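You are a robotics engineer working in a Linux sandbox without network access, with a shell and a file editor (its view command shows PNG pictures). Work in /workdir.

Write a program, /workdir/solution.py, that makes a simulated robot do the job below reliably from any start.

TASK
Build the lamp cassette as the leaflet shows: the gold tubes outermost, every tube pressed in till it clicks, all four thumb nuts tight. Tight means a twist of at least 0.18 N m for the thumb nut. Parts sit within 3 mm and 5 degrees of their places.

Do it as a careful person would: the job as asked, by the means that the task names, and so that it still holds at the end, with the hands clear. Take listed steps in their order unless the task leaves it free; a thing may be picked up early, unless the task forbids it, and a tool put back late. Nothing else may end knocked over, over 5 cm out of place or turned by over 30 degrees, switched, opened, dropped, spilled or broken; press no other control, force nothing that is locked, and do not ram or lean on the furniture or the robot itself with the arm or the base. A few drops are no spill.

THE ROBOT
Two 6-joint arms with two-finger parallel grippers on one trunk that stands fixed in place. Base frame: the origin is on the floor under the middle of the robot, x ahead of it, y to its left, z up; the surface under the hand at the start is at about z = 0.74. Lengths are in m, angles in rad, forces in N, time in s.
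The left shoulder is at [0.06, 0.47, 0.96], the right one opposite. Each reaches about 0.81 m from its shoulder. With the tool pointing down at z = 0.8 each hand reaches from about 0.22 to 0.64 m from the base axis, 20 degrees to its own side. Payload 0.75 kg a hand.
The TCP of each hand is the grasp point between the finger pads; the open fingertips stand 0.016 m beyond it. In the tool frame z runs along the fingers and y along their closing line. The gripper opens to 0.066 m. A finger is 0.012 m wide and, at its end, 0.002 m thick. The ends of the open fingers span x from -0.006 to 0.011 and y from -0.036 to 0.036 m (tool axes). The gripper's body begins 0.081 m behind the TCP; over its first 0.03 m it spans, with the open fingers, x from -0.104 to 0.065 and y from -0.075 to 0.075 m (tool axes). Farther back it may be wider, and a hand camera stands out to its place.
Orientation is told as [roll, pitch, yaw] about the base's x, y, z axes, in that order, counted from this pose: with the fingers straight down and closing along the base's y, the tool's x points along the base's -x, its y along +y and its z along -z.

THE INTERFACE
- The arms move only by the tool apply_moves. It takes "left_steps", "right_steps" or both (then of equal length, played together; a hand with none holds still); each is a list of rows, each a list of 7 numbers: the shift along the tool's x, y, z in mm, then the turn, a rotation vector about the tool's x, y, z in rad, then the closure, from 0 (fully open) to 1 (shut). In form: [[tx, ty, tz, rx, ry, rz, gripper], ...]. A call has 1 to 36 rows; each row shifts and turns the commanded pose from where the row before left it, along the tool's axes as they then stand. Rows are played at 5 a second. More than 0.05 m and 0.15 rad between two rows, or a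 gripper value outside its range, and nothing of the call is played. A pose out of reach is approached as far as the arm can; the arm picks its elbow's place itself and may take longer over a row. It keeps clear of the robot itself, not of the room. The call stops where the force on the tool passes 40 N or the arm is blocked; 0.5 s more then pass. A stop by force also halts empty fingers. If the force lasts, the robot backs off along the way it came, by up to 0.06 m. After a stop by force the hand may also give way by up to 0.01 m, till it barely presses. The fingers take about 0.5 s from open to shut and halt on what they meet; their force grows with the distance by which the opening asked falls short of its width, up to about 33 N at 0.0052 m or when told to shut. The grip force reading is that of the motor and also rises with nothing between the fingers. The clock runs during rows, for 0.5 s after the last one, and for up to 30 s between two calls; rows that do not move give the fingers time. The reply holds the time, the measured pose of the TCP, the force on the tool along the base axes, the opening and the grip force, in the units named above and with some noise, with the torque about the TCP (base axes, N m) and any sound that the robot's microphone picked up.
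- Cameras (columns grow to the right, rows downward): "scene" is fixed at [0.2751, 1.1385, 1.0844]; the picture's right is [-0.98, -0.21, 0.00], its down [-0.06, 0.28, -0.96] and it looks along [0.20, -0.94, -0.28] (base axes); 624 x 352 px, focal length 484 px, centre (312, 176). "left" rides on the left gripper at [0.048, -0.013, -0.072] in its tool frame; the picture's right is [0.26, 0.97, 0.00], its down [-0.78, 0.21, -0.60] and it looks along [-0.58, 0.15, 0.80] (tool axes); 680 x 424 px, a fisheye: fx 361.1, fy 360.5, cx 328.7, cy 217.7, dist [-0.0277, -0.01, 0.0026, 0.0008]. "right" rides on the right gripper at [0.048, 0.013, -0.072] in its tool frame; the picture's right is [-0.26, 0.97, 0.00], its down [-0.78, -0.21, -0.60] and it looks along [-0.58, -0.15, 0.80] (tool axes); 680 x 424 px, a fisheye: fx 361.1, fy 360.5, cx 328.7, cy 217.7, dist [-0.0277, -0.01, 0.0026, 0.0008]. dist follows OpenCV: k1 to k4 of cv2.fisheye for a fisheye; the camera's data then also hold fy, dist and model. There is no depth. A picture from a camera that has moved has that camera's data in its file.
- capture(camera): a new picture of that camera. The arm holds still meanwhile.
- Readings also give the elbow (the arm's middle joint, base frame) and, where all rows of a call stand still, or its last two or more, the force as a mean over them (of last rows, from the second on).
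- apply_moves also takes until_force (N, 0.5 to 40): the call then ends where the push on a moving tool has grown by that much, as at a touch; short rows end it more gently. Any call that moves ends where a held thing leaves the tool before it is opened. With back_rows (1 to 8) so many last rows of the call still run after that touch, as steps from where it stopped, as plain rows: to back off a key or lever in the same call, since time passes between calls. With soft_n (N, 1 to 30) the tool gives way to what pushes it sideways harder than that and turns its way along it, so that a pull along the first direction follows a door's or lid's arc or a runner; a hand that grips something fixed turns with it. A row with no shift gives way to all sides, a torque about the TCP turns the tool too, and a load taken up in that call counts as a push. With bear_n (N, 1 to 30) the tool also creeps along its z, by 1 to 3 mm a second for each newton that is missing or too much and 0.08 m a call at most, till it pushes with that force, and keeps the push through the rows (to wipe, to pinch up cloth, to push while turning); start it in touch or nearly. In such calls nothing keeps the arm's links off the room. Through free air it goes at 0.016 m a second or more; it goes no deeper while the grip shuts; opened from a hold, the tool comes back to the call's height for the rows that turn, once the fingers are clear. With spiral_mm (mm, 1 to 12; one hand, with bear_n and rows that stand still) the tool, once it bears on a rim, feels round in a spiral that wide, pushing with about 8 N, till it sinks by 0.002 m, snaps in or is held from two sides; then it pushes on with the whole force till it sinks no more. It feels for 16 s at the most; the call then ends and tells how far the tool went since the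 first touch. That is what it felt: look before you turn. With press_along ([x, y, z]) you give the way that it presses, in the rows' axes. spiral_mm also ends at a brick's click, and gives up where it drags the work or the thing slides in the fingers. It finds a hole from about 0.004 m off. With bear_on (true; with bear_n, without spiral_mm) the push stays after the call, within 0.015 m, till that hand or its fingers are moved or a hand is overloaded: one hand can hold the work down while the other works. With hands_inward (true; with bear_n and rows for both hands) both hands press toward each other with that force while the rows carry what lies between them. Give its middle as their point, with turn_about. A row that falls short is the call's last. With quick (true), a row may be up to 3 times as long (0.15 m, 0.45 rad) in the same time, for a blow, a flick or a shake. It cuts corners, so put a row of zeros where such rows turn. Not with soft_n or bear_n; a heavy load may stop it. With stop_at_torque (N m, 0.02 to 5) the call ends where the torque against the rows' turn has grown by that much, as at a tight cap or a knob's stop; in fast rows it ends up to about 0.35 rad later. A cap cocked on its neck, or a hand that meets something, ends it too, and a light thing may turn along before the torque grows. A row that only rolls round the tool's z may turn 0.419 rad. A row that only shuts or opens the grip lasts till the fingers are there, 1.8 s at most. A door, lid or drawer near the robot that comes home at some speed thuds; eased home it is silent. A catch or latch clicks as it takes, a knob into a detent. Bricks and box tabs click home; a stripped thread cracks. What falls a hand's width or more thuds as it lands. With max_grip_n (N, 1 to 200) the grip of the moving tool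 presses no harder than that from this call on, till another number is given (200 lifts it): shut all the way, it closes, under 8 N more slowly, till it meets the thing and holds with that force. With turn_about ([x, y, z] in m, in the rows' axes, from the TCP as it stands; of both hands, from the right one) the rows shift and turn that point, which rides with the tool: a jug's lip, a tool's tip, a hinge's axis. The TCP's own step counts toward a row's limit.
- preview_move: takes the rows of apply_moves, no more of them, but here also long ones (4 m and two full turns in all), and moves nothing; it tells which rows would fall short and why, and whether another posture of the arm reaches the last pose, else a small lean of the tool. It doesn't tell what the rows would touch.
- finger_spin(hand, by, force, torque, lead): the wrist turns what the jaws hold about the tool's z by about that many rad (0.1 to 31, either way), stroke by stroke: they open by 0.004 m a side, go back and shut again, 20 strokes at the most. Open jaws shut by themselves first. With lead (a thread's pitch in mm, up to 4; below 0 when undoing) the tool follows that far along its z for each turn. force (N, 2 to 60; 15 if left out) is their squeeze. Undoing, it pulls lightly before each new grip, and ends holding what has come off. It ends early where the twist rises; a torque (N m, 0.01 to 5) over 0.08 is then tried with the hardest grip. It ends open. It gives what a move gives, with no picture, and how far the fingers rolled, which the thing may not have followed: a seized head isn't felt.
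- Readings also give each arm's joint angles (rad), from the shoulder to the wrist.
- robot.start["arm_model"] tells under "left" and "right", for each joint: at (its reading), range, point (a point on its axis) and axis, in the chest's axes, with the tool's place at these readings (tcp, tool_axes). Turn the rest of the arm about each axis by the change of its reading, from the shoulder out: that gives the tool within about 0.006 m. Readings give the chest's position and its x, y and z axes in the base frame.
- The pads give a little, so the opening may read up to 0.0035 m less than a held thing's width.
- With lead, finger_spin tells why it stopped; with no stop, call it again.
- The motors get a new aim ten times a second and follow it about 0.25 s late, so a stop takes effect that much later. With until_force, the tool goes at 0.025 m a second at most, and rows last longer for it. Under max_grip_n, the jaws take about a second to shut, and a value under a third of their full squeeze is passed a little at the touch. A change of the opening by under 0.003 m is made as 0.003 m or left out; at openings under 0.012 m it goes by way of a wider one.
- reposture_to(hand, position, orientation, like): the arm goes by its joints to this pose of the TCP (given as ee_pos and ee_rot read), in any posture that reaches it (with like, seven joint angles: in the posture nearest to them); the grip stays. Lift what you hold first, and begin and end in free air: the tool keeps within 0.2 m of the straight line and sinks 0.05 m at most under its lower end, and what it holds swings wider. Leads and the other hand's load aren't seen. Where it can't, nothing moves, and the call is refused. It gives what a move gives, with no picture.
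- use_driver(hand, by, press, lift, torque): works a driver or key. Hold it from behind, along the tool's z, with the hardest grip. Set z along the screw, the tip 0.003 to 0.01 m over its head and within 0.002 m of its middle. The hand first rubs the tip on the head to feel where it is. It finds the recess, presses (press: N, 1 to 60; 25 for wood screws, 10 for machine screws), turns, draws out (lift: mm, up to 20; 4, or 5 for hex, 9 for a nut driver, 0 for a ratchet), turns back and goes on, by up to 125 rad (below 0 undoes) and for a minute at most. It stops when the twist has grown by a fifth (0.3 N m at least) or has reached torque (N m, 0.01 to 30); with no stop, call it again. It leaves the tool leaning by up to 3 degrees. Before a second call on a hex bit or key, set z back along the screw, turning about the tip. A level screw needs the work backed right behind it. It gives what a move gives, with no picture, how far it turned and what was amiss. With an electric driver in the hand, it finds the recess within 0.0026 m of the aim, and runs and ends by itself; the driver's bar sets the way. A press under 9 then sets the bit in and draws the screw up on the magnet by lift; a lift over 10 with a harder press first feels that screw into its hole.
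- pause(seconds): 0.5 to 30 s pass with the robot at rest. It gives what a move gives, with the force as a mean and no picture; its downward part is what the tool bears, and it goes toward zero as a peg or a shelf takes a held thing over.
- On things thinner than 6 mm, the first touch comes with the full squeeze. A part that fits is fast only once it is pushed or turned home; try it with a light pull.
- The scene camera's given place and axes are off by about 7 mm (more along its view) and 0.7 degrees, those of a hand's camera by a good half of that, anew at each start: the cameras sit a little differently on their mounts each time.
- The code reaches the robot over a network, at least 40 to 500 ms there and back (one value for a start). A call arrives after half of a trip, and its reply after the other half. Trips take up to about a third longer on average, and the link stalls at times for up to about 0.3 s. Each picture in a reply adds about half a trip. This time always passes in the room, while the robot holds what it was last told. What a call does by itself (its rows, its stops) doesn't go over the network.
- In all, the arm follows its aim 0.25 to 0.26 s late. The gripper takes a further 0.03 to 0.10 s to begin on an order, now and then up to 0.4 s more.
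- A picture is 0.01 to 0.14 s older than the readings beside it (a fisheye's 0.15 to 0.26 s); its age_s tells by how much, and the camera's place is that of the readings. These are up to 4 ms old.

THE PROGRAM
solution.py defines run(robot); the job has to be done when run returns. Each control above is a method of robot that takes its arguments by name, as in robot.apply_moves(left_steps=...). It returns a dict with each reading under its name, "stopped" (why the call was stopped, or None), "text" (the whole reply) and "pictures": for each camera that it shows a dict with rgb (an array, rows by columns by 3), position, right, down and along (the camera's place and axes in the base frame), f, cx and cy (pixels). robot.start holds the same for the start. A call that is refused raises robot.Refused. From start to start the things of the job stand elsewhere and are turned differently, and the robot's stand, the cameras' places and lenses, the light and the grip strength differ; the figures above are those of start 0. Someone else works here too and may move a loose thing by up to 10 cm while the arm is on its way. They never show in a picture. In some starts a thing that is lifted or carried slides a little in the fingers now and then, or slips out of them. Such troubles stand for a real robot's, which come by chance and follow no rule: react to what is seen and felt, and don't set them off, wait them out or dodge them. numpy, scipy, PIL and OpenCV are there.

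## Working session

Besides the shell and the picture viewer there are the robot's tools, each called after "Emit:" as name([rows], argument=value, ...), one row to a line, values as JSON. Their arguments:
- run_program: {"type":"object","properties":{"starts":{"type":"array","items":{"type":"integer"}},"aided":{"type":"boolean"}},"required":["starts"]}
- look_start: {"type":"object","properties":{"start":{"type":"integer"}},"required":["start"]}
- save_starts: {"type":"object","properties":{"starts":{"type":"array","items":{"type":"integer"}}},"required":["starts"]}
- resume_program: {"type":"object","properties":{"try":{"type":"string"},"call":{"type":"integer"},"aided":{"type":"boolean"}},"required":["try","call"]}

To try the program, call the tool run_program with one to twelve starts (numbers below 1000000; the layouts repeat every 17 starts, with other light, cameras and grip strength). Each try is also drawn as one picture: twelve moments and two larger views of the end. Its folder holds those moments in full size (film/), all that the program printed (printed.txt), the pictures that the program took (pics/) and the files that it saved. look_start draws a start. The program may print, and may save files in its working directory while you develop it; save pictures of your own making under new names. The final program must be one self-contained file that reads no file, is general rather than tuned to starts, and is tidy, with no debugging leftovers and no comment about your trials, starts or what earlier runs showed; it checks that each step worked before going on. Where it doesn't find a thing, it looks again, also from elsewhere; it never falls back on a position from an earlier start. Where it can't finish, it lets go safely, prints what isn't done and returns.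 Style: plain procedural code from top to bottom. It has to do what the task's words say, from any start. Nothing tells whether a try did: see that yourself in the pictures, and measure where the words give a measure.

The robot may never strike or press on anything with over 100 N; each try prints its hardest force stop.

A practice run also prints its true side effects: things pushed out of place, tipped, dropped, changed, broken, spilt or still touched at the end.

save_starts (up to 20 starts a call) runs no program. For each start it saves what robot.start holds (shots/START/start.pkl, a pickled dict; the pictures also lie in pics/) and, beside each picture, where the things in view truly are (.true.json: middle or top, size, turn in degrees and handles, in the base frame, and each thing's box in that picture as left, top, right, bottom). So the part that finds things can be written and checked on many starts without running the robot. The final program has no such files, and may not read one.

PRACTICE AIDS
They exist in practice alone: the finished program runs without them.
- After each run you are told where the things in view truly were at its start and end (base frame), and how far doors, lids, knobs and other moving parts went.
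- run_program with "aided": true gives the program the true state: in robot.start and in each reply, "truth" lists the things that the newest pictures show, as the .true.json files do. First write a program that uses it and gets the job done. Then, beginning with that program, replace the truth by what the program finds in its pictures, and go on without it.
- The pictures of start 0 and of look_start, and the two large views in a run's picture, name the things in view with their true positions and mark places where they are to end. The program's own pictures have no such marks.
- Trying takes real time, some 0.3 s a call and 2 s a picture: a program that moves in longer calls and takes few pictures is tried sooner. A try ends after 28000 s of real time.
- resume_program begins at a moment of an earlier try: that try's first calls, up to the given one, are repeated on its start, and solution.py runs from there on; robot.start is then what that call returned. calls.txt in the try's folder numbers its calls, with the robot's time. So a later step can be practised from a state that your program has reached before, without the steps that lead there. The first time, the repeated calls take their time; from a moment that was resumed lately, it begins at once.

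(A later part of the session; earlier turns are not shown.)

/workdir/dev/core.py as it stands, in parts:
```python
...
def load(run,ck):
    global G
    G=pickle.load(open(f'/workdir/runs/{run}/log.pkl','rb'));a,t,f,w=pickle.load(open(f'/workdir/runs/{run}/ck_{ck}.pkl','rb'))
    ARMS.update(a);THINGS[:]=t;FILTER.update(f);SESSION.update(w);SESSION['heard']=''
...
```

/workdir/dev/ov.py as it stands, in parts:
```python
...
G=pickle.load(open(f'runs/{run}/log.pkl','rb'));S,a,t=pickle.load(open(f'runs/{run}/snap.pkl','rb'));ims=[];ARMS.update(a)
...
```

```bash
cd /workdir && cat src/d_vision.py src/e_search.py
```

```text
# ---------------------------------------------------------------- pictures

TONES = np.array([[0.2, 0.2, 0.2], [0.7, -0.7, 0], [0.4, 0.4, -0.8]], np.float32)
RANDOM = np.random.default_rng(0)


def tones(rgb):
    """Log brightness and two log colour ratios: steps in these don't depend on exposure or colour cast."""
    return np.log(np.asarray(rgb, np.float32) + 10) @ TONES.T


def make_view(arm, picture):
    arm["q"] = joints_for(arm, camera_frame(picture) @ inverse(arm["mount"]))
    fade_drift(arm)
    rgb = cv2.GaussianBlur(picture["rgb"].astype(np.float32), (0, 0), 0.8)
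    return dict(arm=arm, q=arm["q"], rgb=rgb, size=np.array(rgb.shape[1::-1]), dist=np.array(picture["dist"]),
                focal=np.array([picture["f"], picture["fy"]]), centre=np.array([picture["cx"], picture["cy"]]))


def lens_of(view):
    zoom, stretch, dx, dy, bend = FILTER["x"][view["arm"]["lens"]]
    return view["focal"] + [zoom, zoom + stretch], view["centre"] + [dx, dy], view["dist"] + [bend, 0, 0, 0]


def bulge(angle, k):
    square = angle * angle
    return 1 + square * (k[0] + square * (k[1] + square * (k[2] + square * k[3])))


def pixels_of(view, points):
    """Pixels of points that are given in the camera's frame."""
    focal, centre, k = lens_of(view)
    off_axis = np.hypot(points[..., 0], points[..., 1]) + 1e-12
    angle = np.minimum(np.arctan2(off_axis, points[..., 2]), 1.5)
    return points[..., :2] * (angle * bulge(angle, k) / off_axis)[..., None] * focal + centre


def rays_of(view, pixels):
    focal, centre, k = lens_of(view)
    flat = (pixels - centre) / focal
    angle = radius = np.linalg.norm(flat, axis=-1)
    for _ in range(4):
        angle = radius / bulge(angle, k)
    return np.concatenate([unit(flat) * np.sin(angle)[..., None], np.cos(angle)[..., None]], -1)


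def in_picture(view, pixels, margin=3):
    inside = ((pixels > margin) & (pixels < view["size"] - 1 - margin)).all(-1)
    return inside & (np.linalg.norm(pixels - view["centre"], axis=-1) < 355)


def sample(image, pixels):
    pixels = pixels.astype(np.float32)
    return cv2.remap(image, pixels[..., 0], pixels[..., 1], cv2.INTER_LINEAR, borderMode=cv2.BORDER_REPLICATE)


def cast(eye, rays, things):
    """For each ray what it meets first: distance, expected colour and the solid's id (0 for the table)."""
    depth = np.where(rays[:, 2] < -1e-3, (TABLE - eye[2]) / np.minimum(rays[:, 2], -1e-3), 9.0) + 0.2 * MM
    colour = np.tile(np.float32(COLOURS["table"]), (len(rays), 1))
    owner = np.zeros(len(rays), np.int64)
    for thing in things:
        pose, model = pose_of(thing), thing["shape"]
        origin, ways = carry(inverse(pose), eye), rays @ pose[:3, :3]
        offsets = model["centres"] - origin
        room = (offsets ** 2).sum(1) - model["radii"] ** 2
        near = offsets @ ways.T > np.where(room > 0, np.sqrt(np.abs(room)), -9)[:, None]
        for body, chosen in zip(model["solids"], near):
            chosen = np.flatnonzero(chosen)
            if len(chosen) == 0:
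                continue
            slope = body["normals"] @ ways[chosen].T + 1e-12
            reach = (body["levels"] - body["normals"] @ origin)[:, None] / slope
            entry = np.where(slope < 0, reach, -9)
            front = entry.max(0)
            hit = (front < np.where(slope > 0, reach, 9).min(0)) & (front > 0) & (front < depth[chosen])
            upward = (body["normals"] @ pose[2, :3])[entry[:, hit].argmax(0)]
            chosen = chosen[hit]
            depth[chosen], owner[chosen] = front[hit], id(thing)
            paint = np.array(COLOURS[body["colour"]])
            shade = 1 if body["colour"] in METALS else 0.7 * np.sqrt(paint / paint.max())
            colour[chosen] = paint * shade ** (1 - np.abs(upward))[:, None]
    return depth, colour, owner


def scenery(view):
    return [thing for thing in THINGS if is_known(thing)] + view["arm"]["fingers"]


def expected_edges(view, things, spacing):
    """Points on the things' visible edges: pixel, normal, colour step across, and slopes of the pixel along
    the normal for a twist of the things and for the lens."""
    camera = camera_and_slopes(view["arm"])[0]
    eye, to_camera = camera[:3, 3], inverse(camera)
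    found = []
    for thing in things:
        pose, model = pose_of(thing), thing["shape"]
        sight = carry(inverse(pose), eye) - model["point"]
        front = [(sight * face).sum(1) > 0 for face in model["faces"]]
        seen = np.linalg.norm(np.cross(sight, model["way"]), axis=1) / (sight ** 2).sum(1) * view["focal"][0]
        keep = np.where(model["smooth"], front[0] ^ front[1], front[0] | front[1])
        keep &= (model["lot"] < seen * model["length"] / spacing) & (seen * np.linalg.norm(sight, axis=1) > 100)
        if "side" in thing:
            keep &= model["point"][:, 2] > -12 * MM
        found.append(np.c_[carry(pose, model["point"][keep]), model["way"][keep] @ pose[:3, :3].T])
    points, ways = np.hsplit(np.vstack(found), 2)
    pixels = pixels_of(view, carry(to_camera, points))
    keep = in_picture(view, pixels)
    points, ways, pixels = points[keep], ways[keep], pixels[keep]
    normals = unit(pixels_of(view, carry(to_camera, points + 1e-5 * ways)) - pixels)[:, ::-1] * [-1, 1]
    sides = np.stack([pixels + 0.9 * normals, pixels - 0.9 * normals])
    depth, colour, owner = cast(eye, rays_of(view, sides).reshape(-1, 3) @ camera[:3, :3].T, scenery(view))
    distance = np.linalg.norm(points - eye, axis=1)
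    behind = depth.reshape(2, -1) / distance - 1
    own = np.isin(owner, [id(thing) for thing in things]).reshape(2, -1)
    step = np.subtract(*tones(colour).reshape(2, -1, 3))
    keep = (own & (np.abs(behind) < 0.02)).any(0) & (behind > -0.03).all(0) & (np.linalg.norm(step, axis=1) > 0.06)
    if "side" not in things[0]:
        keep &= ~sample(finger_mask(view), pixels[None])[0].astype(bool) if len(pixels) else keep
    points, pixels, normals, step = points[keep], pixels[keep], normals[keep], step[keep]
    slope = np.stack([((pixels_of(view, carry(to_camera, points + 1e-6 * axis)) - pixels) * normals).sum(1) / 1e-6
                      for axis in np.eye(3)], 1)
    flat = (pixels - view["centre"]) / view["focal"]
    outward = (flat * normals).sum(1)
    lens = np.c_[outward, flat[:, 1] * normals[:, 1], normals, outward * (flat ** 2).sum(1) * view["focal"][0]]
    return pixels, normals, step, np.c_[slope, np.cross(points, slope), lens]


def finger_mask(view):
    """Where the hand's own fingers cover the picture, with a margin."""
    if "fingers" not in view:
        to_camera = inverse(camera_and_slopes(view["arm"])[0])
        mask = np.zeros(view["size"][::-1], np.uint8)
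        for finger in view["arm"]["fingers"]:
            model = finger["shape"]
            pixels = pixels_of(view, carry(to_camera @ pose_of(finger), model["point"])).astype(np.int32)
            for number in range(len(model["solids"])):
                cv2.fillConvexPoly(mask, cv2.convexHull(pixels[model["number"] == number]), 1)
        view["fingers"] = cv2.dilate(mask, np.ones((9, 9), np.uint8))
    return view["fingers"]


def edge_candidates(view, pixels, normals, step, reach):
    """The places along each normal where the picture has such a colour step, and how well (0 to 1)."""
    along = np.arange(-reach - 2, reach + 2.1)
    line = pixels[:, None] + along[None, :, None] * normals[:, None]
    across = normals[:, None, ::-1] * [-1.5, 1.5]
    profile = (sample(view["rgb"], line) + sample(view["rgb"], line + across) + sample(view["rgb"], line - across)) / 3
    level = cv2.GaussianBlur(profile, (13, 1), 4, borderType=cv2.BORDER_REPLICATE)[:, 1:-1] + 10
    change = ((profile[:, 2:] - profile[:, :-2]) / level) @ TONES.T
    size = np.linalg.norm(step, axis=1, keepdims=True)
    match = (change * (step / size)[:, None]).sum(2)
    astray = np.linalg.norm((change - match[..., None] * (step / size)[:, None]) * [0.4, 1, 1], axis=2)
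    before, middle, after = match[:, :-2], match[:, 1:-1], match[:, 2:]
    score = np.clip((middle - 0.6 * astray[:, 1:-1] - 0.015) / np.minimum(0.25 * size, 0.15), 0, 1)
    score *= (middle >= before) & (middle > after)
    place = along[2:-2] + np.clip(0.5 * (after - before) / np.maximum(2 * middle - before - after, 1e-6), -0.5, 0.5)
    best = np.argsort(-score - 0.1 * score * middle, axis=1)[:, :2 + int(reach) // 6]
    return np.take_along_axis(place, best, 1).astype(np.float32), np.take_along_axis(score, best, 1).astype(np.float32)


def agreement(place, score, shifts, sigma):
    return score * np.exp(-0.5 * ((place - shifts[..., None]) / sigma) ** 2)


def best_guess(place, score, worth, slopes, spread, sigma):
    """Searches the likely changes of pose and lens for the one under which most edges agree."""
    values, vectors = np.linalg.eigh(spread)
    root = vectors * np.sqrt(np.maximum(values, 0))
    effect = (slopes @ root).astype(np.float32)
    best = np.zeros((1, len(root)))
    for scale in (1.0, 1.0, 0.6, 0.4, 0.25, 0.15):
        tries = np.vstack([best, best[RANDOM.integers(len(best), size=250)] + scale * RANDOM.normal(size=(250, len(root)))])
        merit = agreement(place, score, tries.astype(np.float32) @ effect.T, max(1.5, 0.4 * scale * sigma)).max(2) @ worth
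        best = tries[np.argsort(0.001 * (tries ** 2).sum(1) - merit / worth.sum())[:5]]
    return root @ best[0]


def fit(view, things, spacing=4):
    """Moves the filter so that the things, as one body, meet their edges in the picture.
    Returns the share of the expected edges that were found, or None where too little is in view."""
    arm, start, P = view["arm"], FILTER["x"].copy(), FILTER["P"]
    for stage in range(5):
        pixels, normals, step, slopes = expected_edges(view, things, spacing)
        if len(pixels) < 20:
            FILTER["x"] = start
            return None
        link = np.vstack([pose_and_slopes(things[0])[1] - camera_and_slopes(arm)[1], np.eye(len(start))[arm["lens"]]])
        spread = link @ P @ link.T
        worth = np.minimum(np.linalg.norm(step, axis=1) / 0.4, 1)
        if stage == 0:
            sigma = float(np.clip(np.sqrt(((slopes @ spread) * slopes).sum(1).mean()), 1.5, 18))
        place, score = edge_candidates(view, pixels, normals, step, np.ceil(2.5 * sigma + 1))
        change, done = np.zeros(11), link @ (FILTER["x"] - start)
        if stage == 0 and sigma > 2.5:
            few = slice(None, None, 1 + len(place) // 300)
            change = best_guess(place[few], score[few], worth[few], slopes[few], spread, sigma)
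        for width in np.geomspace(max(0.35 * sigma, 1.2), max(0.15 * sigma, 0.8), 6):
            votes = agreement(place, score, slopes @ change, width)
            chosen = np.take_along_axis(place, votes.argmax(1)[:, None], 1)[:, 0]
            weight = worth * votes.max(1) / (votes.max(1) + 0.2)
            weight /= (3 + weight.sum() / 60) * max(width, 0.8) ** 2 * 0.6
            firmness = slopes.T @ (weight[:, None] * slopes)
            gain = np.linalg.inv(np.eye(11) + firmness @ spread)
            pull = gain @ (slopes.T @ (weight * chosen) + firmness @ done)
            change = spread @ pull - done
        FILTER["x"] = start + P @ link.T @ pull
        if sigma <= 2 and stage > 0 and np.abs(slopes @ change).max() < 1:
            break
        sigma = max(1.5, 0.4 * sigma)
    P = P - P @ link.T @ gain @ firmness @ link @ P
    FILTER["P"] = (P + P.T) / 2
    return float(np.minimum(2 * agreement(place, score, slopes @ change, 1.5).max(1), 1) @ worth / worth.sum())


# ---------------------------------------------------------------- finding the parts

BENCH = np.array([[0.1, -0.8], [0.8, 1.0]])
MAP_CELL = 5 * MM
SURE = dict(housing=0.66, cradle=0.75, guard=0.88, cover=0.88, nut=0.85)
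SIGHTING = np.array([7 * MM, 7 * MM, 4 * DEG])


def bench_grid(cell, level=0.0):
    x, y = np.meshgrid(*[np.arange(low, high, cell) for low, high in BENCH.T], indexing="ij")
    return np.stack([x, y, np.full_like(x, TABLE + level)], -1)


def likeness(shades, colour):
    """How well tones agree with one of the known colours, from 0 to 1."""
    wanted = tones(COLOURS[colour])
    chroma = 0.05 + 0.2 * np.linalg.norm(wanted[1:])
    spread = np.float32([0.3 if colour in METALS + ("mirror",) else 0.17, chroma, chroma])
    return np.exp(-0.5 * (((shades - wanted) / spread) ** 2).sum(-1))


def top_view(view, grid):
    """The picture's tones laid onto a level grid, balanced so that the table has its own; and the cells it shows."""
    pixels = pixels_of(view, carry(inverse(camera_and_slopes(view["arm"])[0]), grid))
    shown = in_picture(view, pixels) & (sample(finger_mask(view), pixels) == 0)
    shades = tones(sample(view["rgb"], pixels))
    for power in (0.3, 1, 1):
        weight = likeness(shades[shown], "table") ** power
        shades -= weight @ (shades[shown] - tones(COLOURS["table"])) / (weight.sum() + 1e-6)
    return shades, shown


def bare_table(view):
    shades, shown = top_view(view, bench_grid(MAP_CELL))
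    return shown & (likeness(shades, "table") > 0.3)


def portrait(thing, half, cell):
    """Where each colour shows when a thing and what it holds are seen from above, with a rim of table round them."""
    size, names = 2 * half + 1, list(COLOURS)
    canvas = np.full((4 * size, 4 * size), len(names), np.uint8)
    bodies = [(carry(place_on(thing, part), body["corners"]), body["colour"])
              for part in family(thing) for body in part["shape"]["solids"]]
    for corners, colour in sorted(bodies, key=lambda body: body[0][:, 2].max()):
        cv2.fillConvexPoly(canvas, cv2.convexHull(np.int32(corners[:, 1::-1] * 4 / cell + 2 * size)), names.index(colour))
    outside = canvas == len(names)
    distance = cv2.distanceTransform(outside.astype(np.uint8), cv2.DIST_L2, 3)
    canvas[(distance > 3) & (distance < 16)] = names.index("table")
    return {names[k]: cv2.resize(np.float32(canvas == k), (size, size), interpolation=cv2.INTER_AREA)
            for k in np.unique(canvas) if k < len(names)}


def place_on(thing, part):
    return np.eye(4) if part is thing else place_on(thing, part["parent"]) @ part["base"]


def lying(thing, place, yaw):
    return frame([place[0], place[1], TABLE - thing["shape"]["low"][2]], rot_z(yaw))


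def sightings(view, thing):
    """The poses on the table in which the thing is most like the picture, the best first."""
    radius = np.linalg.norm(thing["shape"]["high"][:2])
    cell = np.clip(radius / 33, 2 * MM, 5 * MM)
    half = int(radius / cell) + 4
    grid = bench_grid(cell, thing["level"])
    shades, shown = top_view(view, grid)
    left, top, width, height = cv2.boundingRect(shown.astype(np.uint8))
    if width == 0:
        return []
    window = np.s_[top:top + height, left:left + width]
    yaws = np.arange(0, np.pi if thing["period"] else 0.01, 5 * DEG)
    scores, total = np.zeros((len(yaws), height, width)), 0
    for colour, area in portrait(thing, half, cell).items():
        found = np.pad(likeness(shades[window], colour) * shown[window], half)
        weight = np.sqrt(area.sum())
        total += weight
        for score, yaw in zip(scores, yaws):
            turned = cv2.warpAffine(area, cv2.getRotationMatrix2D((half, half), yaw / DEG, 1), area.shape)
            score += weight * np.log(0.02 + cv2.matchTemplate(found, turned / turned.sum(), cv2.TM_CCORR))
    scores, poses = np.exp(scores / total), []
    while len(poses) < 8 and scores.max() > 0.27:
        k, i, j = np.unravel_index(scores.argmax(), scores.shape)
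        poses += [lying(thing, grid[window][i, j], yaws[k] + flip) for flip in np.arange(0, thing["period"] + 0.01, np.pi)[:-1]
                  ] or [lying(thing, grid[window][i, j], 0)]
        alike = np.cos(2 * (yaws - yaws[k])) > 0
        scores[alike, max(i - half // 2, 0):i + half // 2 + 1, max(j - half // 2, 0):j + half // 2 + 1] = 0
    return poses


def share_shown(view, thing, pose):
    points = carry(inverse(camera_and_slopes(view["arm"])[0]) @ pose, thing["shape"]["point"][::3])
    pixels = pixels_of(view, points)
    return (in_picture(view, pixels) & (sample(finger_mask(view), pixels[None])[0] == 0)).mean()


def adopt(view, thing, pose):
    """Takes a sighting in: as news about the arm where the filter's doubts explain it, else as a new place."""
    for anew in (not is_known(thing) or thing["parent"] is not None, True):
        if anew:
            put(thing, None, pose, (150, 150, 0.2), (0.05, 0.05, 40 if thing["period"] else 0))
        known, slopes = pose_and_slopes(thing)
        slopes = slopes - camera_and_slopes(view["arm"])[1]
        slopes = np.vstack([point_slopes(slopes, known[:3, 3])[:2], slopes[5]])
        period = thing["period"] or 1e-9
        gaps = np.r_[(pose - known)[:2, 3], (heading(pose) - heading(known) + period / 2) % period - period / 2]
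        spread = slopes @ FILTER["P"] @ slopes.T
        if spread[0, 0] + spread[1, 1] > (8 * MM) ** 2 and gaps @ np.linalg.solve(spread + np.diag(SIGHTING ** 2), gaps) < 12:
            return constrain(slopes, gaps, SIGHTING)
        pose = frame(pose[:3, 3], rot_z(heading(known) + gaps[2]))


def refit(view, things, least=0.5):
    """Fits things to a picture, and takes that back if too few of their edges are there."""
    memory = remember()
    if (fit(view, things) or 0) >= least:
        return True
    recall(memory)
    return False


def is_vacant(thing, pose):
    """No other thing is known to lie there."""
    for other in THINGS:
        if other is not thing and is_known(other) and other["parent"] is None:
            place = carry(inverse(pose_of(other)), pose[:3, 3])[:2]
            if other["name"] == thing["name"] and (np.abs(place) < other["shape"]["high"][:2] + 10 * MM).all():
                return False
    return True


def locate(view, thing):
    """Finds a thing with what it holds in a picture: where it was last seen, near there, or anywhere on the table."""
    memory, sure, found, poses = remember(), SURE.get(thing["name"], 0.8), [], []
    if is_known(thing):
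        found.append((fit(view, family(thing)) or 0, remember()))
        if found[0][0] > sure:
            return True
        recall(memory)
        if found[0][0]:
            poses = [pose_of(thing) @ frame([x, y, 0]) for x in (0, -0.016, 0.016) for y in (0, -0.016, 0.016)]
    poses += [pose for pose in sightings(view, thing) if share_shown(view, thing, pose) > 0.75 and is_vacant(thing, pose)]
    for pose in poses:
        doubt(view["arm"], 0.5)
        adopt(view, thing, pose)
        found.append(((fit(view, family(thing)) or 0) - 0.04, remember()))
        recall(memory)
    quality, best = max(found, key=first, default=(0, None))
    if quality > max(sure - 0.2, 0.55):
        recall(best)
        return True
    return False


def colour_of(view, tube):
    """The colour that shows where a tube's glass should be; gloss may make it paler."""
    pose, cell = pose_of(tube), 2 * MM
    shades, shown = top_view(view, bench_grid(cell, pose[2, 3] - TABLE))
    points = carry(pose, np.outer(np.linspace(-65, 65, 40), [MM, 0, 0]))[:, :2]
    cells = tuple(np.clip(np.int32((points - BENCH[0]) / cell + 0.5), 0, np.array(shown.shape) - 1).T)
    if shown[cells].sum() < 8:
        return None
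    hue = np.median(shades[cells][shown[cells]], axis=0)[1:]
    return min((np.linalg.norm(hue - depth * tones(COLOURS[name])[1:]), name)
               for name in ("ruby", "gold", "wood") for depth in (0.5, 0.75, 1))[1]
```

```bash
cd /workdir && cat dev/wrap.py dev/trace.py dev/p.py dev/ov.py dev/core.py dev/plan.py build.sh; ls runs | tail -5; ls runs/035_start16 | head
```

```text
import pickle as _pk,traceback as _tb,time as _tm,os as _os
np.set_printoptions(precision=2,suppress=True,linewidth=200)
LOG=[];FITS=[]
def _extra(r): return [l for l in r['text'].split('\n') if l and not l.startswith(('time','stops so far','left_','right_','chest','left joints allow','right joints allow'))]
class _Proxy:
    def __init__(s,robot): s.r=robot;s.start=robot.start;s.Refused=robot.Refused;LOG.append(('start',robot.start,None))
    def __getattr__(s,n):
        def f(**k):
            try: r=getattr(s.r,n)(**k)
            except s.Refused as e:
                LOG.append(('refused',{'refused':str(e)},(n,k)));print('   [%d %s] REFUSED'%(len(LOG)-1,n),str(e)[:300]);raise
            LOG.append(('',r,(n,k)))
            if n not in('capture','preview_move') and (_extra(r) or r['stopped']): print('   [%d t=%.0f %s]'%(len(LOG)-1,r['time'],n),(' | '.join(_extra(r)) or r['stopped'])[:260])
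            return r
        return f
def say(*a): print('[%d t=%.0f]'%(len(LOG)-1,SESSION['reply']['time']),*a)
def six(p): return np.r_[p[:3,3]/MM,turn_of(p)/DEG]
def cal(a):
    x=FILTER['x'];return 'off %s sag %s stand %s seat %s %s lens %s'%(x[a['offset']]/DEG,x[a['sag']]/DEG,x[a['stand']]/MM,x[a['seat'][:3]]/MM,x[a['seat'][3:]]/DEG,x[a['lens']]*[1,1,1,1,100])
def tag(t): return t['name']+(str([id(o) for o in THINGS].index(id(t))) if 'slot' in t else '')
def true_of(th):
    key={'tube':'tube','studs':'housing'}.get(th['name'],th['name']);p=pose_of(th)[:3,3]
    for e in LOG[::-1]:
        T=[t for t in e[1].get('truth') or [] if key in t['name']]
        if 'pictures' in e[1] and e[1]['pictures']:
            if not T: return None
            t=min(T,key=lambda t:np.linalg.norm(np.array(t['centre'])-p));return t['centre'],t['yaw'],t['tilt']
def snapshot():
    return dict(x=FILTER['x'].copy(),T=[(t['name'],pose_of(t) if is_known(t) else None) for t in THINGS],width={h:a['width'] for h,a in ARMS.items()})
SNAP={}
_fit=fit
def fit(view,things,*a,**k):
    b=inverse(pose_of(view['arm']))@pose_of(things[0]);q=_fit(view,things,*a,**k);c=inverse(pose_of(view['arm']))@pose_of(things[0])
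    FITS.append('%s %s %s'%(tag(things[0]),q and '%.2f'%q,np.round((c-b)[:3,3]/MM,1)));return q
def flush():
    if FITS:
        i=max(k for k,e in enumerate(LOG) if e[1].get('pictures'));print('   <%d>'%i,' | '.join(FITS));FITS.clear();SNAP[i]=snapshot()
_note=note
def note(reply):
    flush();return _note(reply)
def checkpoint(name):
    _pk.dump((ARMS,THINGS,FILTER,{k:v for k,v in SESSION.items() if k not in('robot','reply')}),open('ck_%s.pkl'%name,'wb'));say('checkpoint',name)
def restore(robot,run,name):
    a,t,f,w=_pk.load(open('/workdir/runs/%s/ck_%s.pkl'%(run,name),'rb'))
    ARMS.update(a);THINGS[:]=t;FILTER.update(f);SESSION.update(w);SESSION.update(robot=robot,reply=robot.start,heard='')
if _os.path.exists('/workdir/dev/trace.py'): exec(open('/workdir/dev/trace.py').read())
_run=run
def run(robot):
    t0=_tm.time()
    try: _run(_Proxy(robot))
    except Exception: print(_tb.format_exc())
    flush();_pk.dump(LOG,open('log.pkl','wb'));_pk.dump((SNAP,ARMS,THINGS),open('snap.pkl','wb'))
    print('calls %d pictures %d real %.0f cpu %.0f'%(len(LOG),sum(bool(e[1].get('pictures')) for e in LOG),_tm.time()-t0,_tm.process_time()))
import json as _json
STEP=[0];RESUME=None
if _os.path.exists('/workdir/dev/resume.json'): RESUME=_json.load(open('/workdir/dev/resume.json'))
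def _top(f):
    def g(*a,**k):
        STEP[0]+=1
        if RESUME and STEP[0]<RESUME[1]: return
        flush();checkpoint(str(STEP[0]));say('=====',f.__name__,[x if isinstance(x,str) else tag(x) for x in a if not isinstance(x,np.ndarray)]);return f(*a,**k)
    return g
survey,bring_housing_near,sort_tubes,install,tighten_nut=map(_top,(survey,bring_housing_near,sort_tubes,install,tighten_nut))
_set_up=set_up
def set_up(robot):
    if RESUME: restore(robot,RESUME[0],str(RESUME[1]))
    else: _set_up(robot)
def _after(name,msg):
    f=globals()[name]
    def g(*a,**k):
        r=f(*a,**k);flush()
        try: m=msg(r,*a,**k)
        except Exception as e: m='trace error %r'%e
        if m: say(name,m)
        return r
    globals()[name]=g
CUR={}
def _err(arm):
    th=arm['load']
    if th is None or 'seat' not in CUR: return ''
    e=inverse(CUR['seat'])@seen_from(CUR['holder'],th)
    if th['period']: e=e@frame(axes=rot_z(-round(heading(e)/th['period'])*th['period']))
    else: e=e@frame(axes=rot_z(-heading(e)))
    return 'err %s'%six(e)
_place=place
def place(arm,holder,seat):
    CUR.update(holder=holder,seat=seat);th=arm['load'];r=_place(arm,holder,seat);flush()
    say('place',tag(th),r,is_known(th) and is_known(holder) and (six(inverse(seat)@seen_from(holder,th))[:5],true_of(th)));CUR.clear();return r
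_after('plan_part',lambda r,*a:'cost %.1f'%r[0]+(' %s %s lean %.0f width %.0f shift %s'%(r[4]['name'],tag(r[5]),-np.degrees(np.arcsin(r[1][2,0])),r[2]/MM,r[3]) if len(r)>1 and r[1] is not None else ''))
_after('plan_twist',lambda r,*a:'cost %.1f %s %s'%(r[0],r[1],r[2]['name']))
_after('take',lambda r,arm,th,g,w:'%s %s width %.1f in hand %s'%(tag(th),r,arm['width']/MM,six(seen_from(arm,th)@g) if r else ''))
_after('inspect_seat',lambda r,arm,h:'%s %s'%(r,_err(arm) if r else ''))
_after('shove',lambda r,arm,sh,**k:'%s -> %s true %s'%(sh,is_known(the('housing')) and (pose_of(the('housing'))[:2,3]/MM,heading(pose_of(the('housing')))/DEG),is_known(the('housing')) and true_of(the('housing'))))
_after('sort_tubes',lambda r:str([t['name'] for t in named('ruby','gold')]))
_after('twists_on',lambda r,arm,n:'%.3f q %.2f'%(r,arm['q'][5]))
_after('tighten',lambda r,arm,n:'%s %s'%(r,is_known(n) and (seen_from(n['parent'],n)[:3,3]/MM,true_of(n))))
_after('forget',lambda r,th:tag(th))
_after('settle',lambda r,arm,tool,*a:'%s miss %.2f'%(r,miss(arm,tool)/MM) if miss(arm,tool)>1.6*MM or not r else '')
_sink=sink;_swing=swing;ZS=[]
def swing(arm,aim):
    r=_swing(arm,aim);ZS.append(pose_of(arm)[:3,3]/MM);return r
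def sink(arm,depth,*a,**k):
    e0=_err(arm);ZS.clear();p=pose_of(arm)[:3,3]/MM;_sink(arm,depth,*a,**k)
    say('sink from',e0,'dz',np.round([z[2]-p[2] for z in ZS],1),'dxy',np.round([np.linalg.norm((z-p)[:2]) for z in ZS[:3]],1),'to',_err(arm))
# p.py run [from] [to] [width]: condensed print of a run's log; only the best fit per thing
import sys,re
run=sys.argv[1];a=int(sys.argv[2]) if len(sys.argv)>2 else 0;b=int(sys.argv[3]) if len(sys.argv)>3 else 1e9;W=int(sys.argv[4]) if len(sys.argv)>4 else 220
n=0;L=[]
for l in open(f'/workdir/runs/{run}/printed.txt'):
    l=l.rstrip();m=re.match(r'\s*[\[<](\d+)',l)
    if m: n=int(m.group(1))
    if not a<=n<=b or 'checkpoint' in l: continue
    if l.startswith('   <'):
        best={}
        for f in l.split('> ',1)[1].split(' | '):
            k,q=f.split()[:2];q=0 if q=='None' else float(q)
            if k not in best or q>best[k][0]: best[k]=(q,f)
        l='  <%d> '%n+'|'.join(v[1] for v in best.values())
    l=re.sub(r'np.float64|array','',l);l=re.sub(r'\[ +','[',re.sub(r'  +',' ',l));print(l[:W])
# ov.py run out idx... : overlay the logged estimates on logged pictures
exec(open('/workdir/dev/core.py').read())
run,out=sys.argv[1:3];idx=[int(a) for a in sys.argv[3:]]
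G=pickle.load(open(f'runs/{run}/log.pkl','rb'));S,a,t=pickle.load(open(f'runs/{run}/snap.pkl','rb'));ims=[];ARMS.update(a)
for i in idx:
    e=G[i];cam=e[2][1]['camera'];arm=ARMS[cam];s=S[i];arm['width']=s['width'][cam];n=len(s['x']);FILTER.update(x=s['x'].copy(),P=np.eye(n)*1e-9)
    v=make_view(arm,e[1]['pictures'][cam]);FILTER['x']=s['x'].copy();THINGS[:]=t
    for th,(n,p) in zip(THINGS,s['T']): th.update(parent=None,base=p);FILTER['x'][th['slot']]=0
    im=canvas(v,float(os.environ.get('SC',1.25)))
    for th in THINGS:
        if os.environ.get('RAW') or th['base'] is None: continue
        try: px,nr,st,sl=expected_edges(v,[th],5)
        except Exception: continue
        if len(px): pl,sc=edge_candidates(v,px,nr,st,4);dots(im,v,px,agreement(pl,sc,np.zeros(len(px)),1.0).max(1))
    im=im[::-1,::-1].copy();cv2.putText(im,str(i),(5,20),0,0.7,(0,255,255),2);ims.append(im)
sheet(ims,min(len(ims),int(os.environ.get('COLS',2))),out,False)
import glob,pickle,sys,os,time
for _f in sorted(glob.glob('/workdir/src/[a-y]_*.py')): exec(compile(open(_f).read(),_f,'exec'))
np.set_printoptions(precision=2,suppress=True,linewidth=200)
def reset(start):
    ARMS.clear();THINGS.clear();FILTER.update(x=np.zeros(0),P=np.zeros((0,0)))
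    for h in HANDS: set_up_arm(start,h)
def pics(run):
    L=pickle.load(open(f'/workdir/runs/{run}/log.pkl','rb'));out=[];last=L[0][1]
    for e in L[1:]:
        r=e[1]
        if 'left_ee_pos' in r: last=r
        for c,p in r.get('pictures',{}).items(): out.append(dict(tag=e[0],cam=c,pic=p,r=last,truth=r.get('truth')))
    return L[0][1],out
def viewof(e):
    a=ARMS[e['cam']];a['width']=e['r'][e['cam']+'_grip_width'];return make_view(a,e['pic'])
def canvas(view,sc=1.5):
    im=(255*(view['rgb'][:,:,::-1]/255.)**0.7).astype(np.uint8)
    return cv2.resize(im,None,fx=sc,fy=sc,interpolation=cv2.INTER_CUBIC)
def dots(im,view,uv,good=None):
    sc=im.shape[1]/view['size'][0]
    for i,p in enumerate(uv): cv2.circle(im,(int((p[0]+.5)*sc*16-8),int((p[1]+.5)*sc*16-8)),13,(0,255,0) if good is None or good[i]>0.4 else (255,0,255),-1,cv2.LINE_AA,4)
    return im
def sheet(ims,cols,out,rot=True):
    ims=[i[::-1,::-1] if rot else i for i in ims]
    while len(ims)%cols: ims.append(ims[0]*0)
    cv2.imwrite(out,np.vstack([np.hstack(ims[i:i+cols]) for i in range(0,len(ims),cols)]))
def cal(a):
    x=FILTER['x'];return 'off %s sag %s stand %s seat %s %s lens %s'%(x[a['offset']]/DEG,x[a['sag']]/DEG,x[a['stand']]/MM,x[a['seat'][:3]]/MM,x[a['seat'][3:]]/DEG,x[a['lens']]*[1,1,1,1,100])
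def load(run,ck):
    global G
    G=pickle.load(open(f'/workdir/runs/{run}/log.pkl','rb'));a,t,f,w=pickle.load(open(f'/workdir/runs/{run}/ck_{ck}.pkl','rb'))
    ARMS.update(a);THINGS[:]=t;FILTER.update(f);SESSION.update(w);SESSION['heard']=''
def at(i):
    note([x[1] for x in G[:i] if 'left_ee_pos' in x[1]][-1]);cam=G[i][2][1]['camera'];return make_view(ARMS[cam],G[i][1]['pictures'][cam])
def six(p): return np.r_[p[:3,3]/MM,turn_of(p)/DEG]
def relsig(arm,th):
    p,s=pose_and_slopes(th);s=s-camera_and_slopes(arm)[1];s=np.vstack([point_slopes(s,p[:3,3])/MM,s[3:]/DEG]);return np.sqrt(np.diag(s@FILTER['P']@s.T))
def calsig(a):
    x=np.sqrt(np.diag(FILTER['P']));return 'off %s sag %s seat %s %s'%(x[a['offset']]/DEG,x[a['sag']]/DEG,x[a['seat'][:3]]/MM,x[a['seat'][3:]]/DEG)
# dry run of the planner on the true layouts
exec(open('/workdir/dev/core.py').read());exec(open('/workdir/src/z_job.py').read())
sys.path.insert(0,'dev');import map as M
class R: pass
def shove(arm,shift,from_inside=False):
    H=the('housing');H['base']=H['base']@frame(shift);print('[shove %s %.0f -> %s]'%(arm['name'][0],np.linalg.norm(shift)/MM,pose_of(H)[:2,3]),end=' ')
def take(arm,thing,grip,width):
    put(thing,arm,inverse(grip));arm.update({'load':thing,'held width':width,'width':width});arm['g']=grip;return True
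def set_down(arm):
    th=arm['load'];g=free_place(arm,th);put(th,None,g);arm['load']=None;print('[aside %s]'%g[:2,3],end=' ')
def place(arm,holder,seat):
    th=arm['load'];put(th,holder,seat);th['home']=True;arm['load']=None;return True
_pp=plan_part
def plan_part(name,holder,seat):
    p=_pp(name,holder,seat)
    if len(p)>1 and p[1] is not None: print('%s%s:%.0f/%d/%d'%(name[0],p[4]['name'][0].upper(),p[0],round(np.degrees(np.arcsin(p[1][2,0]))*-1),p[2]/MM),end=' ')
    return p
def tighten(arm,nut): print('T%s:%.0f'%(arm['name'][0].upper(),plan_twist(nut)[0]),end=' ');return True
def survey(): pass
def sort_tubes():
    for t,c in zip(named('tube'),['ruby']*4+['gold']*2): t['name']=c
for s in map(int,sys.argv[1:]):
    r=R();r.start=pickle.load(open(f'shots/{s}/start.pkl','rb'));set_up(r);FILTER['x'][:]=0;T=M.things(s);t0=time.time()
    for t in T:
        for th in THINGS:
            if th['base'] is None and th['name'] in t['name']: put(th,None,lying(th,t['centre'],t['yaw']*DEG));break
    edge=min(t['centre'][0] for t in T if 'nut' in t['name'])-0.04;g=bench_grid(MAP_CELL)
    SESSION['bare']=(g[...,0]>edge)&(g[...,1]<0.7)&(g[...,1]>-0.6)
    print(s,end=': ')
    try: build()
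    except RuntimeError as e: print('FAIL',e,end='')
    print(' %.0fs'%(time.time()-t0),flush=True)
#!/bin/bash
# build.sh [experiment.py]: development build with logging
cd /workdir
if [ -n "$1" ]; then cat src/[a-y]_*.py x/common.py $1 dev/wrap.py > solution.py; else cat src/[a-z]_*.py dev/wrap.py > solution.py; fi
python3 -m py_compile solution.py
032_start0
032_start15
033_start16
034_start16
035_start16
calls.txt
ck_10.pkl
ck_11.pkl
ck_12.pkl
ck_13.pkl
ck_14.pkl
ck_15.pkl
ck_16.pkl
ck_17.pkl
ck_18.pkl
```

```bash
cd /workdir && python3 dev/p.py 035_start16 0 70 260
```

```text
[0 t=432] sort_tubes ['ruby', 'gold', 'ruby', 'ruby', 'gold', 'ruby']
[0 t=432] ===== install ['guard', 'housing0']
[0 t=432] plan_part cost 11.4 right guard2 lean 5 width 11 shift [-0. -0.09 -0. ]
 <5> finger 0.38 [-0. 0. 0.]|guard2 0.95 [-8.5 -0.3 -4.6]
 <9> finger 0.50 [0. -0. -0.]|guard2 0.94 [0.5 -0.3 -0.2]
[17 t=456] settle True miss 1.64
 <21> guard2 0.78 [0.6 -0.8 0. ]
[21 t=461] take guard2 True width 11.6 in hand [0.94 -0.45 2.84 0.91 -0.02 0.35]
 <26> housing0 0.84 [-5.4 -4.6 -0.4]
 [29 t=478 apply_moves] stopped in row 7 (left hand): the force on the tool passed its limit at 40 N (the readings are from after the stop); the commanded pose is now the measured one
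 <34> housing0 0.82 [-2.9 0.7 -0. ]
 [37 t=489 apply_moves] stopped in row 7 (left hand): the force on the tool passed its limit at 40 N (the readings are from after the stop); the commanded pose is now the measured one
 <42> housing0 0.82 [-2.5 0.7 0. ]
 [45 t=499 apply_moves] stopped in row 8 (left hand): the force on the tool passed its limit at 40 N (the readings are from after the stop); the commanded pose is now the measured one
 <49> housing0 0.92 [-6.2 7.6 -2. ]|cradle1 0.71 [9.8 -0.9 -1.1]|cover3 1.00 [-2.1 1.2 -0.3]|cover5 0.99 [-4. 5.8 -1.6]|nut10 1.00 [-0.8 -0.1 -0. ]
[49 t=505] shove [-0. -0.09 -0. ] -> (([370.9, 71.5]), (-1.2891076042870466)) true ([0.376, 0.072, 0.771], -1.0, 0)
 <54> guard2 0.75 [-0.7 -1.7 1.4]|housing0 0.85 [-5.3 -4.5 -2. ]
[54 t=515] inspect_seat True err [-21.34 -15.1 34.55 0.21 0.65 0.92]
 <58> guard2 0.91 [0.1 0.2 0.1]|housing0 0.85 [-0.3 -0.5 0.4]
[58 t=521] inspect_seat True err [-14.12 -19.33 22. -0.83 0.35 0.99]
 <62> guard2 0.89 [0. -1.8 -0.2]|housing0 0.95 [-2.4 -0.1 0.4]
[62 t=524] inspect_seat True err [-13.73 -19.68 4.44 -2.71 -0.61 0.67]
 <66> guard2 0.91 [-0.1 -0.9 0.3]|housing0 0.95 [0.1 0.3 -0.1]
[66 t=528] inspect_seat True err [-10.26 -15.72 3.58 -2.93 -0.7 1.05]
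```

```bash
cd /workdir && python3 dev/p.py 035_start16 330 1548 200 | grep -E "=====|plan_|take|place|shove|tighten|forget|stopped|Stopped|force" | cut -c1-220
```

```text
[511 t=972] place guard2 False (([-9.3 , -14.76, 4.09, 0.38, 0.58]), ([0.365, 0.055, 0.802], -1.0, 0))
[734 t=1191] place guard2 False (([-11.13, -18.38, 3.69, -1.03, -0.25]), ([0.364, 0.053, 0.805], -1.0, 0))
[742 t=1207] plan_part cost 4.6 right guard2 lean 25 width 39 shift None
[762 t=1235] take guard2 True width 39.4 in hand [1.17 -1.21 4.26 2.81 0.27 -0.88]
[766 t=1242] forget housing0
[766 t=1242] place guard2 False False
[920 t=1410] place guard2 True (([-0.29, 1.06, 1.04, 0.12, -0.4 ]), ([0.376, 0.072, 0.793], 179.0, 0))
[920 t=1410] ===== install ['cover', 'studs4']
[920 t=1410] plan_part cost 6.2 left cover3 lean 5 width 52 shift None
[935 t=1434] take cover3 True width 51.3 in hand [0.51 0.17 0.57 0.24 -4.37 0.38]
[968 t=1470] place cover3 True (([-0.09, 0.26, 0.07, -0.08, -0.84]), ([0.473, 0.071, 0.795], -1.0, 0))
[968 t=1470] ===== install ['cover', 'studs6']
[968 t=1470] plan_part cost 9.7 right cover5 lean -5 width 52 shift [-0. -0.04 -0. ]
[991 t=1500] take cover5 True width 51.3 in hand [0.25 -0.27 4.18 0.36 -0.29 0.41]
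 [999 t=1516 apply_moves] stopped in row 7 (left hand): the force on the tool passed its limit at 40 N (the readings are from after the stop); the commanded pose is now the measured one
 [1007 t=1526 apply_moves] stopped in row 7 (left hand): the force on the tool passed its limit at 40 N (the readings are from after the stop); the commanded pose is now the measured one
 [1015 t=1537 apply_moves] stopped in row 7 (left hand): the force on the tool passed its limit at 40 N (the readings are from after the stop); the commanded pose is now the measured one
[1019 t=1543] shove [-0. -0.04 -0. ] -> (([376.19, 73.46]), (-1.1408664075203376)) true ([0.376, 0.071, 0.771], -1.0, 0)
[1051 t=1580] place cover5 False (([-1.02, 0.16, -3.33, -0.64, 0.57]), ([0.278, 0.072, 0.795], 179.0, 0))
[1051 t=1580] plan_part cost 11.0 left cover5 lean -0 width 52 shift None
[1066 t=1603] take cover5 True width 51.3 in hand [1.87 -0.16 -2.09 0.11 -1.27 0.34]
[1101 t=1638] place cover5 True (([0.08, -0.19, 0.26, -0.18, 0.53]), ([0.279, 0.073, 0.795], 179.0, 0))
[1101 t=1638] ===== install ['nut', 'studs4']
[1101 t=1638] plan_part cost 3.8 left nut8 lean 25 width 25 shift None
[1115 t=1658] take nut8 True width 24.6 in hand [0.75 -0.11 0.47 -0.28 0.18 0.19]
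[1146 t=1695] place nut8 True (([-0.16, 0.06, 6.42, -0.3 , 0.29]), ([0.485, -0.011, 0.803], 105.0, 0))
[1146 t=1695] ===== install ['nut', 'studs4']
[1146 t=1695] plan_part cost 0.5 left nut10 lean -10 width 25 shift None
[1160 t=1712] take nut10 True width 25.1 in hand [-0.19 -0.19 0.27 0.25 1.37 0.01]
[1191 t=1745] place nut10 True (([1.01, -0.19, 6.4 , 0.08, -0.06]), ([0.487, 0.149, 0.803], 106.0, 0))
[1191 t=1745] ===== install ['nut', 'studs6']
[1191 t=1745] plan_part cost 1.8 left nut7 lean -15 width 25 shift None
[1207 t=1765] take nut7 True width 24.8 in hand [-0.33 -0.13 0.61 0.32 1.97 0.05]
[1238 t=1799] place nut7 True (([-0.17, 0.16, 5.52, -0.11, 0.03]), ([0.267, 0.153, 0.803], 108.0, 0))
[1238 t=1799] ===== install ['nut', 'studs6']
[1238 t=1799] plan_part cost 1.5 left nut9 lean -15 width 25 shift None
[1252 t=1816] take nut9 True width 25.1 in hand [-0.32 -0.16 0.72 0.25 1.21 0.01]
[1290 t=1859] place nut9 True (([0.21, 0.01, 6.5 , -0.08, 0.05]), ([0.264, -0.007, 0.803], 151.0, 0))
[1290 t=1859] ===== tighten_nut ['nut7']
[1290 t=1859] plan_twist cost 0.0 None left
 [1361 t=1984 apply_moves] stopped in row 3 (left hand): the torque grew by the amount asked; the commanded pose is now the measured one
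[1386 t=2008] tighten True (([11.99, -80.38, 2.55]), ([0.267, 0.156, 0.797], 98.0, 0))
[1386 t=2008] ===== tighten_nut ['nut9']
[1386 t=2008] plan_twist cost 0.0 None right
 [1406 t=2038 apply_moves] stopped in row 3 (right hand): the torque grew by the amount asked; the commanded pose is now the measured one
[1439 t=2072] tighten False (([12.35, 79.86, 8.28]), ([0.262, -0.004, 0.802], 114.0, 0))
[1439 t=2072] plan_twist cost 0.0 None right
 [1457 t=2092 apply_moves] stopped in row 3 (right hand): the torque grew by the amount asked; the commanded pose is now the measured one
[1490 t=2125] tighten False (([12.34, 79.91, 8.1 ]), ([0.263, -0.005, 0.802], 76.0, 0))
[1490 t=2125] plan_twist cost 0.0 None right
 [1508 t=2146 apply_moves] stopped in row 3 (right hand): the torque grew by the amount asked; the commanded pose is now the measured one
[1547 t=2184] tighten False (([12.35, 80.12, 7.82]), ([0.263, -0.005, 0.802], 23.0, 0))
```

```bash
cd /workdir && cat > /tmp/a.py <<'E'
exec(open('/workdir/dev/core.py').read())
load('035_start16',10)
for i in list(range(22,50))+list(range(994,1002)):
    e=G[i];r=e[1]
    if 'left_ee_pos' not in r: print(i,e[2][0]);continue
    k=e[2][1];rows=k.get('left_steps')
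    print(i,e[2][0],'pos',np.array(r['left_ee_pos'])*1e3,'rot',np.degrees(r['left_ee_rot']),'F',r['left_ft_force'],'T',r['left_torque'],'w',r['left_grip_width'],len(rows) if rows else '')
print(np.array(G[29][2][1]['left_steps']))
print(G[29][1]['text'])
E
python3 /tmp/a.py; RAW=1 python3 dev/ov.py 035_start16 v/a.png 26 34 42 49
```

```text
22 apply_moves pos [ 304.4  467.4 1023.4] rot [-2.29  7.51 -0.57] F [2.0, -0.3, -1.0] T [-0.03, -0.05, -0.01] w 0.0205 
23 apply_moves pos [376.5 216.8 852.8] rot [  0.23  -1.78 -90.7 ] F [2.2, -1.1, 5.1] T [0.18, 0.36, 0.03] w 0.0626 21
24 reposture_to pos [378.4 214.9 835. ] rot [  0.52  -2.52 -90.3 ] F [2.0, -2.6, 5.9] T [0.28, 0.24, -0.03] w 0.0626 
25 pause pos [378.3 215.3 833.8] rot [  0.46  -2.41 -90.3 ] F [1.5, -1.6, 5.0] T [0.28, 0.25, -0.03] w 0.0626 
26 capture
27 apply_moves pos [371.7 214.1 804.1] rot [ -0.29  -1.38 -90.7 ] F [3.6, -1.5, 5.2] T [0.18, 0.35, 0.05] w 0.0626 3
28 reposture_to pos [374.4 212.5 784. ] rot [  0.23  -2.52 -90.3 ] F [2.3, -2.7, 5.0] T [0.26, 0.24, -0.08] w 0.0626 
29 apply_moves pos [375.4 203.5 781.7] rot [ -1.2   -0.11 -90.07] F [6.9, -5.2, -1.1] T [0.26, 0.23, -0.05] w 0.0626 19
30 apply_moves pos [375.3 212.1 786.9] rot [ -0.52  -0.8  -90.18] F [11.4, -9.7, -5.3] T [0.27, 0.26, -0.02] w 0.0626 3
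31 apply_moves pos [372.9 212.2 860.6] rot [  1.03  -3.21 -90.93] F [2.9, -2.3, 5.9] T [0.16, 0.37, -0.02] w 0.0626 9
32 reposture_to pos [373.7 211.5 833.8] rot [ -0.23  -2.86 -90.53] F [2.2, -2.7, 4.8] T [0.27, 0.26, -0.02] w 0.0626 
33 pause pos [374.1 211.3 833.1] rot [ -0.11  -2.98 -90.47] F [1.7, -2.4, 4.8] T [0.29, 0.26, -0.01] w 0.0626 
34 capture
35 apply_moves pos [375.7 208.9 805.3] rot [  0.29  -2.12 -91.1 ] F [-1.6, 3.2, 4.0] T [0.08, 0.21, 0.01] w 0.0626 2
36 reposture_to pos [375.6 208.7 784. ] rot [  0.11  -2.92 -90.18] F [3.1, -2.5, 4.7] T [0.24, 0.2, -0.09] w 0.0626 
37 apply_moves pos [375.7 201.4 781.5] rot [ -1.32  -0.46 -90.13] F [6.6, -5.8, -0.9] T [0.3, 0.22, -0.06] w 0.0626 19
38 apply_moves pos [376.6 209.5 787.5] rot [ -0.69  -1.09 -90.36] F [10.9, -10.1, -6.1] T [0.31, 0.24, -0.03] w 0.0626 3
39 apply_moves pos [374.6 210.3 861.4] rot [  1.2   -3.32 -91.1 ] F [2.0, -1.6, 4.9] T [0.16, 0.36, 0.05] w 0.0626 9
40 reposture_to pos [374.3 209.  834.4] rot [  0.29  -3.21 -90.7 ] F [1.5, -3.4, 5.0] T [0.26, 0.26, -0.06] w 0.0626 
41 pause pos [374.3 209.6 833.1] rot [  0.23  -3.21 -90.58] F [1.5, -2.3, 5.7] T [0.25, 0.25, -0.06] w 0.0626 
42 capture
43 apply_moves pos [374.3 208.8 802.4] rot [ -0.11  -1.6  -91.04] F [-9.0, 8.4, 4.1] T [0.15, 0.33, 0.02] w 0.0626 2
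44 reposture_to pos [376.4 207.1 784. ] rot [  0.4   -2.81 -90.64] F [3.0, -3.2, 5.9] T [0.24, 0.27, -0.06] w 0.0626 
45 apply_moves pos [377.5 198.4 781.9] rot [ -1.03  -0.4  -90.41] F [6.3, -6.0, 0.0] T [0.24, 0.21, -0.05] w 0.0626 19
46 apply_moves pos [378.5 207.2 787.2] rot [ -0.4   -1.09 -90.64] F [11.0, -10.6, -5.2] T [0.28, 0.25, -0.05] w 0.0626 3
47 apply_moves pos [ 272.3  189.1 1022.9] rot [ -3.38   6.7  -53.23] F [0.3, -1.1, -8.3] T [-0.23, -0.34, -0.02] w 0.0656 13
48 pause pos [ 272.4  188.9 1023.4] rot [ -3.38   6.59 -53.23] F [0.5, -1.1, -7.5] T [-0.14, -0.25, -0.02] w 0.0656 
49 capture
994 reposture_to pos [378.9 205.6 837.3] rot [  0.52  -2.18 -90.47] F [2.3, -2.4, 4.8] T [0.26, 0.24, -0.03] w 0.0653 
995 pause pos [378.3 206.  836.6] rot [  0.52  -2.12 -90.53] F [3.2, -1.9, 5.9] T [0.26, 0.22, -0.06] w 0.0653 
996 capture
997 apply_moves pos [374.1 205.9 805.2] rot [ -0.11  -1.49 -91.1 ] F [2.7, -1.3, 5.9] T [0.19, 0.35, 0.06] w 0.0653 3
998 reposture_to pos [376.2 204.9 786. ] rot [ -0.11  -2.58 -90.3 ] F [2.0, -3.5, 4.9] T [0.29, 0.22, -0.06] w 0.0653 
999 apply_moves pos [375.7 196.7 784.4] rot [ -1.32  -0.4  -90.41] F [5.7, -4.8, 3.4] T [0.22, 0.19, -0.03] w 0.0651 12
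1000 apply_moves pos [376.  203.1 788.7] rot [ -0.69  -1.09 -90.3 ] F [10.8, -10.1, -5.6] T [0.17, 0.35, 0.09] w 0.0653 3
1001 apply_moves pos [375.2 204.3 861.4] rot [  1.2   -3.32 -91.16] F [3.1, -1.6, 4.8] T [0.14, 0.35, 0.02] w 0.0653 9
[[-5.88  0.27 -0.37 -0.   -0.    0.    0.05]
 [-5.9   0.16 -0.38 -0.   -0.    0.    0.05]
 [-5.91  0.06 -0.39 -0.   -0.    0.    0.05]
 [-5.92 -0.05 -0.39 -0.   -0.    0.    0.05]
 [-6.27  0.    0.28  0.   -0.    0.    0.05]
 [-6.28 -0.12  0.29  0.   -0.    0.    0.05]
 [-6.29 -0.25  0.29  0.   -0.    0.    0.05]
 [-6.29 -0.37  0.3   0.   -0.    0.    0.05]
 [-6.28  0.01  0.29  0.   -0.    0.    0.05]
 [-6.28 -0.11  0.3   0.   -0.    0.    0.05]
 [-6.27 -0.24  0.3   0.   -0.    0.    0.05]
 [-6.27 -0.36  0.31  0.   -0.    0.    0.05]
 [-6.29  0.03  0.3   0.   -0.    0.    0.05]
 [-6.28 -0.1   0.31  0.   -0.    0.    0.05]
 [-6.26 -0.23  0.31  0.   -0.    0.    0.05]
 [-6.24 -0.35  0.32  0.   -0.    0.    0.05]
 [-6.02 -0.09  0.3   0.   -0.    0.    0.05]
 [-6.   -0.21  0.31  0.   -0.    0.    0.05]
 [ 0.    0.    0.    0.    0.    0.    0.05]]
time: 478.2
left_ee_pos: [0.3754, 0.2035, 0.7817]
left_ee_rot: [-0.021, -0.002, -1.572]
left_ft_force: [6.9, -5.2, -1.1]
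left_torque: [0.26, 0.23, -0.05]
left_grip_width: 0.0626
left_finger_force: 0.0
left_joint angles: [0.695, 0.52, 0.0, 1.822, 0.021, 0.815, -0.894]
left_elbow: [0.2141, 0.3412, 1.1909]
right_ee_pos: [0.3066, -0.4679, 1.0168]
right_ee_rot: [-0.007, 0.153, -0.01]
right_ft_force: [-0.5, -1.0, -1.1]
right_torque: [0.09, 0.06, 0.02]
right_grip_width: 0.0116
right_finger_force: 32.8
right_joint angles: [0.01, -0.257, 0.0, 1.998, -0.003, 1.553, 0.021]
right_elbow: [0.042, -0.47, 1.265]
left joints allow a turn about the tool's z of: [2.094, -3.84]
chest position: [0.0001, -0.0003, 0.96]
chest axes: [[1.0, -0.0001, 0.0], [0.0001, 1.0, 0.0], [0.0, 0.0, 1.0]]
stops so far: 1, the hardest at 40 N
stopped in row 7 (left hand): the force on the tool passed its limit at 40 N (the readings are from after the stop); the commanded pose is now the measured one
```

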